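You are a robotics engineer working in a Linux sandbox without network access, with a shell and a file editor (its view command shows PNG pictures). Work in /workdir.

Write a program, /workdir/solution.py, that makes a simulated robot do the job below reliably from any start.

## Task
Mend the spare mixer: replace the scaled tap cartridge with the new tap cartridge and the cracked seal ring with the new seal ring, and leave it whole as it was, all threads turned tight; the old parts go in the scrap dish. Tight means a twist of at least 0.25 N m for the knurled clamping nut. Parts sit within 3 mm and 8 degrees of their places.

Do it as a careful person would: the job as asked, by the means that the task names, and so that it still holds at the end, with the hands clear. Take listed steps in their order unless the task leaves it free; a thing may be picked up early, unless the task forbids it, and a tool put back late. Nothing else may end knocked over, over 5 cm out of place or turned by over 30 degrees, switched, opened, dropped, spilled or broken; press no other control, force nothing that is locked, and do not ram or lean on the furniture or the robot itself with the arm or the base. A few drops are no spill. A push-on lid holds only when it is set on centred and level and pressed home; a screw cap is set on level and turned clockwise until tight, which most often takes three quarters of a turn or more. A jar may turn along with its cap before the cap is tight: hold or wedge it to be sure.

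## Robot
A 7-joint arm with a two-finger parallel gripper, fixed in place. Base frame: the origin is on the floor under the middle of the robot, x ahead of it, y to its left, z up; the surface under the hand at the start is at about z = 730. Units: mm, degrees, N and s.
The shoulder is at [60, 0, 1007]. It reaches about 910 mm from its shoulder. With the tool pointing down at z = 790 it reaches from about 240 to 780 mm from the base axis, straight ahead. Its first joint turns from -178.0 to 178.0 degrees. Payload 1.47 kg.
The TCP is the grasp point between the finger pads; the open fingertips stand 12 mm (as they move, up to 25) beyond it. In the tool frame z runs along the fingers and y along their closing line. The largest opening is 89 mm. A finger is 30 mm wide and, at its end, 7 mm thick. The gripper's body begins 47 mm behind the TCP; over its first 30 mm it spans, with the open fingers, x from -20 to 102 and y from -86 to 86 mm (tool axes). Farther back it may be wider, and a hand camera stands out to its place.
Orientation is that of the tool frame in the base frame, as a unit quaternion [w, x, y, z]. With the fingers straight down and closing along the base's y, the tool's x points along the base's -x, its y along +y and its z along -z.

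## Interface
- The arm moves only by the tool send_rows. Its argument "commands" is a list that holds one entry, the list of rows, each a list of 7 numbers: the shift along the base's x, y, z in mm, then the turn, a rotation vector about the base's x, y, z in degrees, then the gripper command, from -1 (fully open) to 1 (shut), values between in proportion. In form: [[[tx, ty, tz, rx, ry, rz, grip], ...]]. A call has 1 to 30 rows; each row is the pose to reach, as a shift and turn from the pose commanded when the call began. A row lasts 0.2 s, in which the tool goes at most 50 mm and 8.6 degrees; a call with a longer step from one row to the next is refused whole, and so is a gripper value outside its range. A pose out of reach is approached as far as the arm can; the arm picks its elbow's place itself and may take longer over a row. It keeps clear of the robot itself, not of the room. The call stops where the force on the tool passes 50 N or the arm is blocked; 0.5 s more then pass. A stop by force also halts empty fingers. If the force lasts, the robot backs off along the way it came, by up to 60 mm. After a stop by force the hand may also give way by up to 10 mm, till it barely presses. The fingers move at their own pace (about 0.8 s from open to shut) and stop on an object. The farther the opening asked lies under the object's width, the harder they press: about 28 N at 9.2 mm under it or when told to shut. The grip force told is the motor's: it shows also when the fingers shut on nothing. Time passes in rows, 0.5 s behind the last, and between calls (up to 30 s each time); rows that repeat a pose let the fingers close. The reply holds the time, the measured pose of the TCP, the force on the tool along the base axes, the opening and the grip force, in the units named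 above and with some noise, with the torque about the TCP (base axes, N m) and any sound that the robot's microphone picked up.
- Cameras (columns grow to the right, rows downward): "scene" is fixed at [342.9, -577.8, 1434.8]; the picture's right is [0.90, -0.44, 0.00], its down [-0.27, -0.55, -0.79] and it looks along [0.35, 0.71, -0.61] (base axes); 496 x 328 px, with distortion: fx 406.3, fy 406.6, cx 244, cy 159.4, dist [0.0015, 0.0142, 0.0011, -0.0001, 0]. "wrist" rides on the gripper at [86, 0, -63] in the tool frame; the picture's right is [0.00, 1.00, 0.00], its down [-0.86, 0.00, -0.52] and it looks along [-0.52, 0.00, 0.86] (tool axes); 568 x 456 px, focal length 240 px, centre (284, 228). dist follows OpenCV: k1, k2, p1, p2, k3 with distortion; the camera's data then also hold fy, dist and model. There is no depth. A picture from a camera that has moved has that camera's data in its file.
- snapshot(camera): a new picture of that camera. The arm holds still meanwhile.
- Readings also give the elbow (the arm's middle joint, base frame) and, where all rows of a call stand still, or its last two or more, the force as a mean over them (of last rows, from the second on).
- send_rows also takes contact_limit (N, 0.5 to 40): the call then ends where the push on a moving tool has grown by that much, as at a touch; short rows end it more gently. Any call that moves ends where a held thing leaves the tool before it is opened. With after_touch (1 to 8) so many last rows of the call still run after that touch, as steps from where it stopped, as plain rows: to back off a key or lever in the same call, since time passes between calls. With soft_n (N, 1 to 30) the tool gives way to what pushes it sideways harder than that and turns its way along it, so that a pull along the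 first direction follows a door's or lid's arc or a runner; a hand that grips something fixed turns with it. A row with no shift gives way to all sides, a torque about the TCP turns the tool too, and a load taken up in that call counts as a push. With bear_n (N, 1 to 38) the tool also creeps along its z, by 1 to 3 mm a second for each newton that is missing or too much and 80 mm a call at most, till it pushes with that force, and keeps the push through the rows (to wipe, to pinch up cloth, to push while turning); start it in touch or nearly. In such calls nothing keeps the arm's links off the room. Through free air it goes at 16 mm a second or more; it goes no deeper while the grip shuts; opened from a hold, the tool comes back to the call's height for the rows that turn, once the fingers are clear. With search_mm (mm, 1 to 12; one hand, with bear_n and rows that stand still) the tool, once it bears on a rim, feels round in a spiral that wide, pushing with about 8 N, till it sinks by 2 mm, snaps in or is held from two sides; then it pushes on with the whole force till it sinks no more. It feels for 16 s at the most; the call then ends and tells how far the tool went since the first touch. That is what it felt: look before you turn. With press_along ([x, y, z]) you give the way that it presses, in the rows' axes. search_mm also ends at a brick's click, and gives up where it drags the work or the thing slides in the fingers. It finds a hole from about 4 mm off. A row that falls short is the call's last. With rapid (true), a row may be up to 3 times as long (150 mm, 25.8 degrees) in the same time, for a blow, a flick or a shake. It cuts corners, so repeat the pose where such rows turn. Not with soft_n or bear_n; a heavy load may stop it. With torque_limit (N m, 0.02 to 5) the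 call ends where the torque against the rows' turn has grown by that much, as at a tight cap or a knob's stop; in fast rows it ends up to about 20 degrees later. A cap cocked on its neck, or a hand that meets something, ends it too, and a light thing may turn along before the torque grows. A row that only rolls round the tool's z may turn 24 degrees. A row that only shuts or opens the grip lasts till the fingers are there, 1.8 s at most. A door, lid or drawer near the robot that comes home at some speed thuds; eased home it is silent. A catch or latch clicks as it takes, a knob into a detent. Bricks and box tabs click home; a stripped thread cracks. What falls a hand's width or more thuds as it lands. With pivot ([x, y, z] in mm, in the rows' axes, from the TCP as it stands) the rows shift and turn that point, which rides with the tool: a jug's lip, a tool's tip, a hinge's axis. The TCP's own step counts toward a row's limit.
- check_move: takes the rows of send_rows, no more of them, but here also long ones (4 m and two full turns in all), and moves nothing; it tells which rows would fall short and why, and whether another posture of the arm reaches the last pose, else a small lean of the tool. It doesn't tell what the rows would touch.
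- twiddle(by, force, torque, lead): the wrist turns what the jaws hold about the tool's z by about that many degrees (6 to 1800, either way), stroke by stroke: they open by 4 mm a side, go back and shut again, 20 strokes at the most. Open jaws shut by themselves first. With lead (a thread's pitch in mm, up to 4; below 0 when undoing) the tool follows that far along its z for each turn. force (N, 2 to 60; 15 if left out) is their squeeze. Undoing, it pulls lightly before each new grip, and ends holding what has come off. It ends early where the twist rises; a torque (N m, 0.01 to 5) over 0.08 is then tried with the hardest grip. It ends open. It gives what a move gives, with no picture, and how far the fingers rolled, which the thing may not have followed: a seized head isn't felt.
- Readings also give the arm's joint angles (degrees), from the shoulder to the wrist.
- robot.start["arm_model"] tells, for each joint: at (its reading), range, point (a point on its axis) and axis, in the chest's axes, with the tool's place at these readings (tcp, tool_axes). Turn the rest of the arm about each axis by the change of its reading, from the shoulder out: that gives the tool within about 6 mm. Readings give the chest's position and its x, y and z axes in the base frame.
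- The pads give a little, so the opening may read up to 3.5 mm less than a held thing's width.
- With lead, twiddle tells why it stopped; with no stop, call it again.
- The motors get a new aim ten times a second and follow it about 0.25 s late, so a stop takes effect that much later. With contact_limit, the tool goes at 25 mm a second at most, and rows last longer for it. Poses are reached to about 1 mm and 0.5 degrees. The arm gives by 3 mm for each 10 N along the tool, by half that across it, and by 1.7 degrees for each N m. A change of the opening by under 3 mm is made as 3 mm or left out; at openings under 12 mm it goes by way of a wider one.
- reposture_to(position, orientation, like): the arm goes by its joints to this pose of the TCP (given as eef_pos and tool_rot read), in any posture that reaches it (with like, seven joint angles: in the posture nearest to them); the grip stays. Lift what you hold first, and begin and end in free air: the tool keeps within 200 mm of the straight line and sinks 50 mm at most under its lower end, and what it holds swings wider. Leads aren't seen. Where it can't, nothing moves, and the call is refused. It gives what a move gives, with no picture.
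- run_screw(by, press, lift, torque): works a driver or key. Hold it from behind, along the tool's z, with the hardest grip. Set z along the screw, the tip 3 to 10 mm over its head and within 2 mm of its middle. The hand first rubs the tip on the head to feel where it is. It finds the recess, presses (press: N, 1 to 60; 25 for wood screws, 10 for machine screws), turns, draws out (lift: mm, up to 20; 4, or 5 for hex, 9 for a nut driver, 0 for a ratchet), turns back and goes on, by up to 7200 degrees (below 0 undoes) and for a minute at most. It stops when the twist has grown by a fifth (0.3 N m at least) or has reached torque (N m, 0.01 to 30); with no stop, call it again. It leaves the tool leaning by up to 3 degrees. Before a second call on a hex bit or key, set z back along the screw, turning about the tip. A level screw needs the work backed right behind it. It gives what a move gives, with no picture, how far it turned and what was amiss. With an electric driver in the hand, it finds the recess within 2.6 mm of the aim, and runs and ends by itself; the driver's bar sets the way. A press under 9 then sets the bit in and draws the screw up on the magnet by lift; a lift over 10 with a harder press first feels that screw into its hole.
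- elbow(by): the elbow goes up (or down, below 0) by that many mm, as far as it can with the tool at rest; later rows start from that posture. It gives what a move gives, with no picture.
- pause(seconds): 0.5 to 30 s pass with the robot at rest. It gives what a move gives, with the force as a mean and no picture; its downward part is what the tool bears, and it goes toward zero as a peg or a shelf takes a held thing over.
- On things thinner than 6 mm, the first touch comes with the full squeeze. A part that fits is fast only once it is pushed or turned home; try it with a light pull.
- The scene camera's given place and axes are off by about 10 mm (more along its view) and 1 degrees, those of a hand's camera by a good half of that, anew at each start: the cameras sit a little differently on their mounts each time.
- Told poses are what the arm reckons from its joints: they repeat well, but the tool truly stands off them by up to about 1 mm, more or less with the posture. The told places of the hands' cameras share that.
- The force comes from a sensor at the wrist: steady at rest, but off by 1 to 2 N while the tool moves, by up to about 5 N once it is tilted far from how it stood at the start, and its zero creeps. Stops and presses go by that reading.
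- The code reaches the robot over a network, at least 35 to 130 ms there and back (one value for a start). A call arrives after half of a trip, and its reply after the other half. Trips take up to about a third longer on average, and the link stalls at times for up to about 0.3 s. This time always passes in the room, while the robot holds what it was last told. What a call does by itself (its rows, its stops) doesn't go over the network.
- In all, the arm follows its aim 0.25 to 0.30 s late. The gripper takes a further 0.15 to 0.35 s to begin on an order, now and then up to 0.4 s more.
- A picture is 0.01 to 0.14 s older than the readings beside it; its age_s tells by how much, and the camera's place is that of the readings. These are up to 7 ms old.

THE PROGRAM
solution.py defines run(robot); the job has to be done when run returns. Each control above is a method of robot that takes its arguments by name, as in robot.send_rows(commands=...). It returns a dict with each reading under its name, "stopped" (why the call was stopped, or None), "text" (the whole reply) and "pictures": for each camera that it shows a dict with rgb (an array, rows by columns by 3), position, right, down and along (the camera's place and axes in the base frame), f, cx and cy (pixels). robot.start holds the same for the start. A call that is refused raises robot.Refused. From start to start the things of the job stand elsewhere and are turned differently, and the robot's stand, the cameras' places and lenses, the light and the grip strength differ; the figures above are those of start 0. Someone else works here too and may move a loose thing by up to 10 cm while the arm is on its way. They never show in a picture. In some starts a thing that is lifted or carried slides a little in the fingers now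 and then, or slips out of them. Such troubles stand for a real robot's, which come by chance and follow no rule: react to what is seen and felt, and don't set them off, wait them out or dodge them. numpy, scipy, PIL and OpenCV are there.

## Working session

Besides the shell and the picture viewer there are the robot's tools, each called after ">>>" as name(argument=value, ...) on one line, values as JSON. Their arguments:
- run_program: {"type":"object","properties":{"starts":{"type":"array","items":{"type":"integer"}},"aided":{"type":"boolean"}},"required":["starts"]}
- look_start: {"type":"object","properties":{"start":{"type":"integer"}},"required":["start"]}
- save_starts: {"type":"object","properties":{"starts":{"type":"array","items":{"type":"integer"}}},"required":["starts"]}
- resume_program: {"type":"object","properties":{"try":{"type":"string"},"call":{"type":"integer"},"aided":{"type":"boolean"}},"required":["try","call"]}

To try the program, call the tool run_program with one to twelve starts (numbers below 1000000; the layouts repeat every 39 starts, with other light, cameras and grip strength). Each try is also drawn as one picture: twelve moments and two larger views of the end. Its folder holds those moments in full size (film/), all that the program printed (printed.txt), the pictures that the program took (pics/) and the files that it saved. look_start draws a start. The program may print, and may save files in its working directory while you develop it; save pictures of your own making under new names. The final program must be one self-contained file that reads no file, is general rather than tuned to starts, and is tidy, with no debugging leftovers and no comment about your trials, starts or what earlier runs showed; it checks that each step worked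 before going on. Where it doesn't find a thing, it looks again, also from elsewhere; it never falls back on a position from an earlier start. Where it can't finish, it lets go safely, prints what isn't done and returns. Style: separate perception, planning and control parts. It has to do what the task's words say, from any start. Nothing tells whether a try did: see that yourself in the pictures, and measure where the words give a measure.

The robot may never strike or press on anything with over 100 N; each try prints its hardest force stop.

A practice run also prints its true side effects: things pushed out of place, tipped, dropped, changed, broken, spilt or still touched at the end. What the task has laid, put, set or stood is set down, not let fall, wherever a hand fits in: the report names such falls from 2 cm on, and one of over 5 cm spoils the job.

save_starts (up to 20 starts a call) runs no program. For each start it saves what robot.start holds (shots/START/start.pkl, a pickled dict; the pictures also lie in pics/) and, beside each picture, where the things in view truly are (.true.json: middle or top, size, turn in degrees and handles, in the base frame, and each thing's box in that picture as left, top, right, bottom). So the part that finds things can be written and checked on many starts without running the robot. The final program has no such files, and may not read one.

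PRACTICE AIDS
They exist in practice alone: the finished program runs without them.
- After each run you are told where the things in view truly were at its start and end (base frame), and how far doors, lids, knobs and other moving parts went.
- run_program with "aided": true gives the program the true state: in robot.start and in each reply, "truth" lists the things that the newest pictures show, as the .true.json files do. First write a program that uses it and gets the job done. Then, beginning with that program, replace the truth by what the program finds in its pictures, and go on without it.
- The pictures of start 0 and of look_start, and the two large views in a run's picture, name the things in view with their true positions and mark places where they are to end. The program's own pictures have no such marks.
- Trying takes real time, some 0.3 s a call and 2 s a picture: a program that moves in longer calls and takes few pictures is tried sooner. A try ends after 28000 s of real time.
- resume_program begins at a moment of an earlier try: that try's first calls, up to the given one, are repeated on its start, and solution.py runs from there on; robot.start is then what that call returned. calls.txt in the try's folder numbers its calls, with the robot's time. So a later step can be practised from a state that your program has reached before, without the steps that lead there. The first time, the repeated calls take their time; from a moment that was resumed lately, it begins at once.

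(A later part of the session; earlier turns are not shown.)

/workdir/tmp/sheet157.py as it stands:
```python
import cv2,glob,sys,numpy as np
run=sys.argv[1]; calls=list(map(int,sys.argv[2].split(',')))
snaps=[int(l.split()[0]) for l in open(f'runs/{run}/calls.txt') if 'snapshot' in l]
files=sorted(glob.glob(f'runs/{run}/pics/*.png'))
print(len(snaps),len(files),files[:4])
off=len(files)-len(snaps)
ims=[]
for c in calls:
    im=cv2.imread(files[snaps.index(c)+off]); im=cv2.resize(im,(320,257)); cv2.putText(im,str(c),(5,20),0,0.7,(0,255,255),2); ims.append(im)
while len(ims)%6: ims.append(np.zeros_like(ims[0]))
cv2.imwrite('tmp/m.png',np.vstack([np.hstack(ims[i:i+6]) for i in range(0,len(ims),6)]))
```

```bash
cd /workdir; cat src/4_planning.py
```

```text
# =====================================================================================
# Planning
# =====================================================================================

DOWN = np.diag([-1.0, 1.0, -1.0, 1.0])
UPPER_ARM, FOREARM, FOREARM_CRANK, WRIST_OFFSET, TOOL_LENGTH = 297.7, 351.2, 12.7, 76.0, 247.0
ROOMY = 15.0
CRUISE_HEIGHT = 80.0
RING_DEPTH, RING_DROP = 8.0, 6.0
SHUT_TIPS = lattice((-15, 0, 15), (-7, 7), (fingertip(0),))

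Posture = namedtuple("Posture", "wrist stretch bend roll")


class NoWay(Trouble):
    """No move was found that does what is wanted."""


def posture(tool):
    """How the arm stands at a tool pose with its elbow up: the wrist's place, bend and roll."""
    along = tool[:3, 2]
    flange = tool[:3, 3] - TOOL_LENGTH * along - SHOULDER_AT
    outward = forearm = level(heading(flange))
    for _ in range(6):
        aside = unit(forearm - along * (forearm @ along))
        wrist = flange - WRIST_OFFSET * aside
        stretch = float(np.linalg.norm(wrist))
        cosine = (FOREARM ** 2 + stretch ** 2 - UPPER_ARM ** 2) / (2 * FOREARM * stretch)
        slope = np.arcsin(wrist[2] / stretch) - np.arccos(min(cosine, 1.0)) - np.radians(FOREARM_CRANK)
        forearm = level(heading(wrist)) * np.cos(slope) + UP * np.sin(slope)
    bend = np.degrees(np.arccos(np.clip(forearm @ along, -1, 1))) if aside @ outward > 0 else 0.0
    return Posture(wrist + SHOULDER_AT, stretch, bend, heading((aside @ tool[:3, 0], -aside @ tool[:3, 1])))


def reachable(tool, slack=0.0):
    """Whether the arm takes this pose well inside its limits; slack 1 uses up the margins."""
    arm = posture(tool)
    return (200 < arm.stretch < 638 + 7 * slack and arm.bend > 22 - 10 * slack
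            and abs(arm.roll) < 150 + 30 * slack)


def pulled_in(tool):
    """The pose moved towards the robot as far as its reach needs."""
    for _ in range(60):
        if posture(tool).stretch < 637:
            break
        tool = shift(-5 * level(heading(tool[:3, 3] - SHOULDER_AT))) @ tool
    return tool


def lean_and_yaw(tool):
    """A tool's turn as a lean (a level rotation vector) after a yaw from pointing straight down."""
    along = tool[:3, 2]
    lean = unit(np.cross(along, UP)) * np.degrees(np.arccos(np.clip(-along[2], -1, 1)))
    return lean, heading(-(turn(-lean) @ tool)[:3, 0])


def lean_of(tool):
    return 180 - tilt_of(tool)


def line(start, end, roll=None, step=25.0, turning=8.0):
    """The poses of a straight move; given the wrist's roll, it turns the way that the wrist can."""
    (lean, yaw), (last_lean, last_yaw) = lean_and_yaw(start), lean_and_yaw(end)
    swing = wrap(heading(end[:3, 3] - SHOULDER_AT) - heading(start[:3, 3] - SHOULDER_AT))
    natural = 0.0 if roll is None else roll - posture(end).roll + swing
    twist = natural + wrap(last_yaw - yaw - natural)
    count = max(apart(start, end) / step, (abs(twist) + np.linalg.norm(last_lean - lean)) / turning, 1)
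    return [shift(start[:3, 3] + share * (end - start)[:3, 3]) @ turn(lean + share * (last_lean - lean))
            @ turn(0, 0, yaw + share * twist) @ DOWN
            for share in np.linspace(0, 1, int(np.ceil(count)) + 1)[1:]]


def hand_points(opening, load=()):
    """Points all over the hand and its load, each a thing with its pose in the hand."""
    return np.vstack([skin_of(finger_shape(opening), 8), skin_of(palm_shape(opening) + camera_shape(), 15),
                      *(apply(hold, thing.skin) for thing, hold in load)])


def clearance(tools, hand, things):
    """For each tool pose, the room between the things and the hand or the wrist."""
    points = np.vstack([apply(tool, hand) for tool in tools])
    wrists = np.array([posture(tool).wrist for tool in tools])
    return np.minimum(gaps(points, things, 25).reshape(len(tools), -1).min(axis=1),
                      gaps(wrists, things, 90) - 65)


def lowest(tool, hand):
    return float(apply(tool, hand)[:, 2].min())


def raised(tool, z):
    return pulled_in(shift(0, 0, max(z - tool[2, 3], 0)) @ tool)


def way_out(tool, hand, things):
    """The pose, near this one, from which the hand can go straight up; None if it is shut in."""
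    need = min(ROOMY, clearance([tool], hand, things)[0]) - 2
    shifts = [0 * UP, -50 * tool[:3, 2], -100 * tool[:3, 2] if lean_of(tool) > 5 else 0 * UP,
              *(3 * UP + reach * level(angle) for reach in (20, 50, 100) for angle in range(0, 360, 30))]
    best = None, min(need, 2.0)
    for vector in shifts:
        free = shift(vector) @ tool
        path = line(tool, free, step=10) + line(free, raised(free, TABLE + 260), step=15)
        room = clearance(path, hand, things).min()
        if room > best[1] and reachable(free, 1.0):
            if room >= need:
                return free
            best = free, room
    return best[0]


def route(start, roll, goal, hand, things):
    """The legs of a move that keeps clear of the things: straight if short, else up and over."""
    ends = clearance([start, goal], hand, things)
    if ends[1] < -3:
        raise NoWay("there is no room for the hand")
    direct = line(start, goal, roll, 10)
    if (np.linalg.norm((goal - start)[:2, 3]) < 30 and all(reachable(tool, 1.0) for tool in direct)
            and clearance(direct, hand, things).min() >= min(ROOMY, *ends) - 2
            and min(lowest(tool, hand) for tool in direct) > min(lowest(start, hand), lowest(goal, hand)) - 1):
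        return [line(start, goal, roll)]
    out, back = way_out(start, hand, things), way_out(goal, hand, things)
    if out is not None and back is not None:
        for z in np.arange(min(out[2, 3], back[2, 3]), TABLE + 450, 20):
            high, far = raised(out, z), raised(back, z)
            cruise = [high] + line(high, far, roll, 15)
            if (min(lowest(tool, hand) for tool in cruise) >= TABLE + CRUISE_HEIGHT
                    and all(reachable(tool, 1.0) for tool in cruise[1:])
                    and clearance(cruise, hand, things).min() >= ROOMY - 2):
                legs = [(start, out), (out, high), (high, far, roll), (far, back, None, 14), (back, goal, None, 14)]
                return [line(*leg) for leg in legs if not np.allclose(leg[0], leg[1], atol=1e-3)]
    raise NoWay("there is no free way for the hand")


def high_lookout(bearing, roll):
    """A pose close to the robot and high over the table, with the wrist at this roll."""
    return shift(380 * level(bearing) + UP * (TABLE + 370)) @ turn(0, 0, bearing - roll - 180) @ DOWN


def low_lookout(tool, hand, things):
    """The pose on the way out from this one where the hand is just above all loose things."""
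    out = way_out(tool, hand, things)
    if out is None:
        raise NoWay("there is no free way for the hand")
    return raised(out, out[2, 3] + TABLE + CRUISE_HEIGHT - lowest(out, hand))


def over_stack(tool, load, world):
    """The pose straight over this one at which the load is clear of the mixer."""
    top = max(thing.points[:, 2].max() for thing in world.stack())
    return shift(0, 0, max(0.0, top + 16 - min(lowest(tool @ hold, thing.skin) for thing, hold in load))) @ tool


def hunting_grounds(thing, world):
    """Where to look for a missing thing: places, each with a distance and bearings to look from."""
    mixer = world.mixer.pose[:3, 3]
    if thing.last_place is not None:
        for bearing in (-70, 70):
            yield np.r_[thing.last_place[:2], TABLE + 20], 250, (bearing,)
    places = mixer + grid(400, 200)
    reach = np.linalg.norm((places - SHOULDER_AT)[:, :2], axis=1)
    places = places[(reach > 300) & (reach < 760) & (world.within_area(places) > 90)]
    for place in sorted(places, key=lambda place: np.linalg.norm(place - mixer)):
        yield place, 280, (-80, 80)


def viewpoint(points, distance, mount, hand, things, cost):
    """The tool pose with the least cost from which the camera sees the points, about so far off."""
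    target, options = points.mean(axis=0), []
    others = [(thing.shape, thing.pose) for thing in things]
    for yaw in range(0, 360, 15):
        tool = turn(0, 0, yaw) @ DOWN
        tool = pulled_in(shift(target - apply(tool @ mount, (0, 0, distance))) @ tool)
        for _ in range(12):
            if clearance([tool], hand, things)[0] >= ROOMY:
                break
            tool = raised(tool, tool[2, 3] + 20)
        camera = tool @ mount
        local = apply(inverse(camera), points)
        seen = (np.abs(local[:, :2]) < local[:, 2:] * (1.05, 0.85)).all(axis=1)
        seen &= ~hidden_by([(blind_shape(89), tool), *others], points, camera[:3, 3])
        if reachable(tool):
            options.append((cost(tool, camera[:3, 3] - target) + 300 * (1 - seen.mean()), yaw, tool))
    if not options:
        raise NoWay("there is no place to look from")
    return min(options)[2]


def hand_on(grip, spin, pitch=0.0):
    """The tool's pose in the frame of a part that it holds."""
    pinch, inset = (grip.tips, 0.0) if pitch == 0 else (grip.pinch, min(grip.pinch - 2.5, 9.0))
    return (grip.frame @ turn(0, 0, spin) @ shift(0, grip.aside, pinch) @ turn(0, pitch, 0) @ DOWN
            @ shift(0, 0, inset - fingertip(grip.width)))


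def holding_of(part, grip, tool):
    """The tool's pose in the frame of a part.

    The frame of a round part that is tumbled or taken by its wall is first turned to the hand.
    """
    holding = inverse(part.pose) @ tool
    if grip.aside or part.round and tilt_of(part.pose) > 30:
        return turn(0, 0, 90 - heading(holding[:3, 1])) @ holding
    return holding


def hold_of(part, grip, tool):
    """The part's pose in the hand once the fingers have drawn it to their middle."""
    hold = inverse(holding_of(part, grip, tool))
    return shift(0, -grip.aside - apply(hold @ grip.frame, (0, 0, grip.pinch))[1], 0) @ hold


def kept_off_floor(tool, grip, floor):
    """The pose moved so that a leaning finger's lower corner stays off the floor: aside first, and then up."""
    fingers = lattice((-15, 15), (-grip.width / 2 - 7, grip.width / 2 + 7), (fingertip(grip.width),))
    lacking = max(0.0, floor + grip.floor - lowest(tool, fingers))
    aside = min(lacking / max(abs(tool[2, 0]), 0.1), lean_of(tool) / 3, 13.0)
    tool = tool @ shift(np.sign(tool[2, 0]) * aside, 0, 0)
    return shift(0, 0, max(0.0, floor + grip.floor - lowest(tool, fingers))) @ tool


def clears_floor(tool, hand, floor):
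    """Whether the hand stays off the floor, with room to spare behind the fingers."""
    return (apply(tool, hand)[:, 2] - 8 * (hand[:, 2] < -30)).min() > floor - 1


def backed_off(tool, part, opening):
    """The pose along the tool's axis at which the fingertips are clear of the part."""
    nearest = apply(inverse(tool), part.points)[:, 2].min()
    return tool @ shift(0, 0, min(0.0, nearest - fingertip(opening) - 14))


def is_handy(tool, grip):
    """Whether the hand can work like this on the table: not too flat, and with its fingers side by side."""
    return lean_of(tool) < 66 and abs(tool[2, 1]) < grip.askew


def strain(tool, room):
    """A cost for a tool pose: little room, lean, a wrist rolled far, and an arm near its limits."""
    return (2 * max(0.0, 14 - room) + 10 * max(0.0, 4 - room) + 0.4 * lean_of(tool)
            + (posture(tool).roll / 60) ** 2 + 25 * (not reachable(tool)))


def grasps(part, grip, pitches, world):
    """The tool poses that can take the part as it lies, each with its cost, best first."""
    fixed = world.on_mixer(part)
    floor = world.floor_at(part.middle)
    things = world.known(*world.stack()) if fixed else world.known(part)
    hand, closing, options = hand_points(grip.opening), hand_points(grip.width + 3), []
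    for spin, pitch in itertools.product(grip.spins, pitches):
        holding = hand_on(grip, spin, pitch)
        ideal = part.pose @ (kept_off_floor(holding, grip, 0) if is_handy(holding, grip) else holding)
        if not is_handy(ideal, grip):
            continue
        tool = kept_off_floor(ideal, grip, floor)
        entry = backed_off(tool, part, grip.opening)
        if (tool[2, 3] - ideal[2, 3] < 16 and clears_floor(tool, hand, floor)
                and reachable(tool, 0.6) and reachable(entry, 0.8)
                and (grip.aside or gaps(apply(tool, closing), [part], 1).min() > 0)):
            room = room_for(line(entry, tool, step=20) + [entry], hand, things, world)
            if room > 1.5 and room_for([tool], closing, things, world) > 1.5:
                options.append((strain(tool, room) + 200 * abs(tool[2, 1]) + 30 * world.misses_at(tool), tool))
    return sorted(options, key=lambda option: option[0])


def room_for(tools, hand, things, world):
    """The least clearance at these poses, where the dish's floor counts as a floor."""
    lift = shift(0, 0, 0 if world.within_dish(tools[0][:3, 3]) < -20 else 6)
    return clearance([lift @ tool for tool in tools], hand, things).min()


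def transfer(part, goals, world):
    """The best way to take the part and bring it to one of the goals, which come with their costs.

    Gives the grip and the tool pose that takes it, or None.
    """
    best, fitting = (np.inf, None), any(pose[2, 3] > TABLE + 80 for _, pose in goals)
    for rank, grip in enumerate(part.grips):
        options = [(cost + 15 * rank, tool, holding_of(part, grip, tool))
                   for cost, tool in grasps(part, grip, grip.fitting if fitting else grip.moving, world)]
        options = [option for option in options if goals and is_handy(goals[0][1] @ option[2], grip)]
        for cost, tool, holding in options[:60]:
            if cost < best[0]:
                extra, goal = best_goal(part, grip, holding, goals, world, best[0] - cost)
                if goal is not None:
                    best = cost + extra - 1, (grip, tool)
    return best[1]


def best_goal(part, grip, holding, goals, world, limit=np.inf):
    """Of the goals, the one that is best reached with the tool so posed in the part's frame."""
    hand, best, tried = hand_points(grip.opening), (limit, None), 0
    for cost, goal in goals:
        tool = goal @ holding
        if cost >= best[0] or tried > 40:
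            break
        if (is_handy(tool, grip) and cost + strain(tool, ROOMY) < best[0] and reachable(tool, 0.3)
                and reachable(shift(0, 0, 45) @ tool, 0.6)
                and clears_floor(tool, hand, world.floor_at(goal[:3, 3]))):
            tried += 1
            things = world.known(part, *(world.stack() if goal[2, 3] > TABLE + 80 else ()))
            room = room_for([tool, tool @ shift(0, 0, -30), shift(0, 0, 30) @ tool], hand, things, world)
            cost += strain(tool, room) + 30 * world.misses_at(tool)
            if room > 4 and cost < best[0]:
                best = cost, goal
    return best


def free_spots(part, world, rest):
    """Poses for the part on the open table, each with its cost, best first.

    On its side, it lies so that the hand can lean over its top to stand it up.
    """
    mixer = world.mixer.pose[:3, 3]
    places = mixer + grid(400, 25)
    reach = np.linalg.norm((places - SHOULDER_AT)[:, :2], axis=1)
    things = world.known(part)
    room = np.minimum(gaps(places + 20 * UP, things, 120), gaps(places + 100 * UP, things, 120))
    costs = 0.1 * np.linalg.norm(places - mixer, axis=1) + 0.4 * (100 - room).clip(0)
    costs += 0.5 * (reach - 520).clip(0) * (tilt_of(rest) > 30)
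    usable = np.flatnonzero((reach > 330) & (reach < 660) & (room > 65) & (world.within_area(places) > 180))
    options = []
    for index in usable[np.argsort(costs[usable])][:25]:
        for yaw in range(0, 360, 30):
            pose = upright(*places[index], yaw) @ rest
            top = pose[:3, 2] * (1, 1, 0)
            if abs(top @ (places[index] - SHOULDER_AT)) < 0.4 * reach[index]:
                needed = np.vstack([apply(pose, part.skin[::5]), places[index] + 30 * UP + np.outer((80, 140), top)])
                options.append((costs[index] + 0.5 * (70 - gaps(needed, things, 70).min()), pose))
    return sorted(options, key=lambda option: option[0])


def dish_spots(part, world, rest):
    """Poses for the part in the dish, each with its cost, best first."""
    options, things = [], world.known(part, world.dish)
    for x, y, yaw in itertools.product(range(-45, 46, 15), range(-24, 25, 12), range(0, 360, 30)):
        pose = world.dish.pose @ upright(x, y, DISH_FLOOR, yaw) @ rest
        points = apply(pose, part.skin[::3])
        inside, room = world.within_dish(points).min(), gaps(points, things, 60).min()
        if inside > 6 and room > 5:
            options.append((0.4 * (40 - min(inside, 40)) + 0.3 * (60 - room), pose))
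    return sorted(options, key=lambda option: option[0])


def spots_in_ring(ring):
    """The poses in which a cartridge stands inside a ring that lies flat in the dish."""
    flat = abs(ring.pose[2, 2]) > 0.98
    return turned_round(upright(*ring.middle[:2], TABLE + DISH_FLOOR, 0)) if flat else []


def at_part(tool, part, ahead, on_top, floor):
    """The pose of shut fingers, turned like this tool: low in the part, or with a corner dipped into its top."""
    tips, point = apply(tool, SHUT_TIPS), apply(part.pose, (0, 0, part.grips[0].pinch))
    if on_top:
        point = (part.pose @ part.shape[0].middle)[:3] + 0.55 * part.shape[0].radius * ahead
        point[2] = part.points[:, 2].max() - 5
        return shift(point - tips[tips[:, 2] < tips[:, 2].min() + 1].mean(axis=0)) @ tool
    height = floor + max(3.0, 0.4 * (point[2] - floor))
    return shift(*(point - tips.mean(axis=0))[:2], height - tips[:, 2].min()) @ tool


def stroke(part, direction, length, on_top, world):
    """How shut fingers best move a part so far in a direction: from behind, or by its top.

    Gives the tool's poses: to come in, at the part, and at the end; or None.
    """
    hand, ahead, things = hand_points(0), level(direction), world.known(part)
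    slants = [0 * UP, *(angle * level(direction + side) for angle in (25, 50) for side in range(0, 360, 45))]
    floor, options = world.floor_at(part.middle), []
    for yaw, lean in itertools.product(range(0, 360, 30 if on_top else 90), slants):
        tool = at_part(turn(lean) @ turn(0, 0, direction + yaw) @ DOWN, part, ahead, on_top, floor)
        if abs(posture(tool).roll) > 150 or world.misses_at(tool) or not clears_floor(tool, hand, floor):
            continue
        end = shift(length * ahead) @ tool
        while not on_top and gaps(apply(tool, hand), [part], 9).min() < 6:
            if part.shape[0].distance(apply(inverse(part.pose) @ tool, hand)).min() < 0:
                end = shift(length * ahead) @ tool
            tool = shift(-2 * ahead) @ tool
        entry = backed_off(tool, part, 0)
        tools = [tool, *line(tool, entry, step=15), *line(tool, end, step=15)]
        if room_for([tool], hand, things, world) > 1.5 and all(reachable(pose, 0.7) for pose in tools):
            room = room_for(tools, hand, things, world)
            cost = strain(tool, room) + 10 * (yaw % 180 == 0) + 2 * gaps(apply(tool, SHUT_TIPS), [part], 50).min()
            options += [(cost, len(options), (entry, tool, end))] * int(room > 1.5)
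    return min(options)[2] if options else None


def can_take(part, world):
    return any(grasps(part, grip, grip.moving, world) for grip in part.grips)


def hindrances(part, world):
    """The other loose parts, each of which alone keeps the hand from this one."""
    if can_take(part, world):
        return []
    return [other for other in world.loose() if other.grips and other is not part
            and gaps(part.points, [other], 100).min() < 100 and can_take(part, world.supposing(other, None)[1])]


def shoving(part, world, least):
    """The stroke that best brings a part out into the open, at least so long if it can be; None if there is none.

    A ring on its edge is best pushed on its face, so that it tips over and does not roll away.
    """
    things, points, moves = world.known(part), part.points[::2] + 6 * UP * world.in_dish(part), []
    rolling = np.cross(UP, part.pose[:3, 2]) * (part.grips[0] is WALL_GRIP)
    for direction, length in itertools.product(range(0, 360, 15), (30, 60, 100, 150)):
        rooms = [gaps(points + way * level(direction), things, 50).min() for way in spread_over(0, length, 8)]
        end = part.middle + length * level(direction)
        if min(rooms) > min(rooms[0], 2) - 2:
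            awkward = max(0.0, abs(np.linalg.norm((end - SHOULDER_AT)[:2]) - 460) - 120)
            cost = 0.1 * length + 0.3 * awkward - rooms[-1] - 0.3 * gaps(end[None] + 90 * UP, things, 100)[0]
            moves.append((max(0, least - length), cost + 100 * abs(rolling @ level(direction)), direction, length))
    moves = [move[2:] for move in sorted(moves)]
    freeing = (move for move in moves if move[1] >= least
               and can_take(*world.supposing(part, shift(move[1] * level(move[0])) @ part.pose)))
    strokes = itertools.chain((stroke(part, *move, False, world) for move in itertools.chain(freeing, moves)),
                              (stroke(part, *move, True, world) for move in moves))
    return next(filter(None, strokes), None)


def turned_round(pose):
    """A round part's goal in all its turns."""
    return [(0.0, pose @ turn(0, 0, yaw)) for yaw in range(0, 360, 15)]


def levelling(ring, cartridge, bottom, things, margin):
    """How to take a hanging ring from outside, level it and lower it round its cartridge.

    Gives the cost and the tool's poses: to come in, to take it, and on the way down to the height
    of its underside at the bottom; or None if that leaves less room than the margin.
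    """
    ring = ring @ turn(180, 0, 0) @ shift(0, 0, -8) if ring[2, 2] < 0 else ring
    middle, tilt, axis = apply(ring, (0, 0, 4)), tilt_of(ring), apply(cartridge, (0, -0.7, 0))
    direction = heading(ring[:3, 2]) if tilt > 10 else heading(middle - axis)
    squared = turn(unit(np.cross(UP, ring[:3, 2])) * tilt) @ turn(0, 0, direction)
    shoulder = axis[2] + SHOULDER
    clear = max(middle[2] + 2.5, shoulder + 6) if tilt > 10 or middle[2] > shoulder else middle[2] + 3
    flat = turn(0, 0, direction)
    stations = [shift(middle) @ squared, shift(middle + 2.5 * UP) @ squared, shift(*middle[:2], clear) @ flat,
                shift(*axis[:2], clear) @ flat, shift(*axis[:2], bottom + 4) @ flat]
    hand, options = hand_points(ROUND_GRIP.opening), []
    ways = [(spin, 1) for spin in (within(15) if tilt > 10 else ALL_ROUND)]
    for spin, pitch in ways + list(itertools.product((0, 180), (0, 0.5))):
        holding = (turn(0, -pitch * tilt, 0) @ turn(0, 0, spin) @ DOWN
                   @ shift(0, 0, RING_DEPTH - fingertip(ROUND_GRIP.width)))
        tools = [station @ holding for station in stations]
        tools.insert(0, tools[0] @ shift(0, 0, -45))
        if all(reachable(tool, 1 - margin / 6) for tool in tools):
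            room = clearance(tools[:-1] + [shift(0, 0, 10) @ tools[-1]], hand, things).min()
            if room > margin:
                options.append((strain(tools[1], room) + strain(tools[-1], room) + 3 * pitch
                                + 6 * (tilt > 10 and spin % 180 > 0), len(options), tools))
    return (min(options)[0], min(options)[2]) if options else None


def unhooking_spots(cartridge, rider, world):
    """Where to stand a cartridge so that the ring that rides on it can be led down; best first."""
    options, things = [], world.known()
    for extra, spots in ((0, dish_spots(cartridge, world, cartridge.standing)[:120]),
                         (80, free_spots(cartridge, world, cartridge.standing)[:48])):
        for cost, pose in spots:
            plans = list(itertools.takewhile(bool, (
                levelling(pose @ turn(0, 0, swing) @ rider, pose, pose[2, 3] + RING_DROP, things, 6)
                for swing in (-12, 12))))
            if len(plans) == 2:
                options.append((extra + cost + max(plan[0] for plan in plans), pose))
    return sorted(options, key=lambda option: option[0])


def hooking_spots(cartridge, world):
    """Where on a fitted cartridge's shoulder a ring can be laid by its wall; best first.

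    The ring lies to one side, which leaves room for the finger that is inside it.
    """
    options, things = [], world.known(cartridge, world.new_ring)
    for side in (0, 90, 180):
        pose = cartridge.pose @ turn(0, 0, side - 90) @ shift(0, 7.3, SHOULDER)
        plan = levelling(perched(cartridge.pose, heading(pose[:3, 1])), cartridge.pose,
                         world.seat(world.new_ring)[2, 3], things, 6)
        if plan:
            options.append((plan[0], pose))
    return sorted(options, key=lambda option: option[0])
```

```bash
cd /workdir; python3 tmp/sheet157.py 108_start234 97,99,110,112,114,116,118,120,122,124,126,129,131,133,135,137,140,142; cp tmp/m.png tmp/m234.png;  python3 tmp/sheet157.py 108_start235 35,38,40,45,47,50,52,301,315,322,324,326,328,386,395,397,452,454; sed -n '96,112p' runs/108_start234/calls.txt; sed -n '22,35p;296,316p' runs/108_start235/calls.txt | tr '\n' ';'
```

```text
1001 1003 ['runs/108_start234/pics/000_scene.png', 'runs/108_start234/pics/000_wrist.png', 'runs/108_start234/pics/002_wrist.png', 'runs/108_start234/pics/006_wrist.png']
211 213 ['runs/108_start235/pics/000_scene.png', 'runs/108_start235/pics/000_wrist.png', 'runs/108_start235/pics/002_wrist.png', 'runs/108_start235/pics/006_wrist.png']
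96 245.3 s send_rows
97 245.4 s snapshot
98 250.0 s send_rows
99 250.1 s snapshot
100 254.1 s send_rows
101 257.1 s send_rows
102 259.9 s send_rows
103 261.6 s send_rows
104 265.0 s send_rows
105 274.2 s send_rows
106 275.8 s pause
107 277.2 s send_rows
108 279.8 s send_rows
109 281.9 s send_rows
110 282.0 s snapshot
111 289.6 s send_rows
112 289.7 s snapshot
22 69.9 s send_rows;23 73.7 s send_rows;24 76.7 s send_rows;25 78.8 s send_rows;26 80.5 s send_rows;27 82.3 s send_rows;28 83.5 s elbow;29 87.5 s send_rows;30 89.1 s pause;31 91.0 s send_rows;32 93.6 s send_rows;33 94.5 s elbow;34 97.5 s send_rows;35 97.6 s snapshot;296 764.9 s send_rows;297 768.7 s send_rows;298 770.8 s send_rows;299 772.2 s send_rows;300 776.6 s send_rows;301 776.7 s snapshot;302 783.5 s send_rows;303 788.5 s send_rows;304 793.1 s send_rows;305 793.9 s send_rows;306 795.4 s send_rows;307 798.4 s send_rows;308 830.2 s send_rows;309 831.7 s send_rows;310 833.2 s pause;311 835.2 s send_rows;312 837.8 s send_rows;313 869.5 s send_rows;314 872.8 s send_rows;315 872.9 s snapshot;316 877.4 s send_rows;
```

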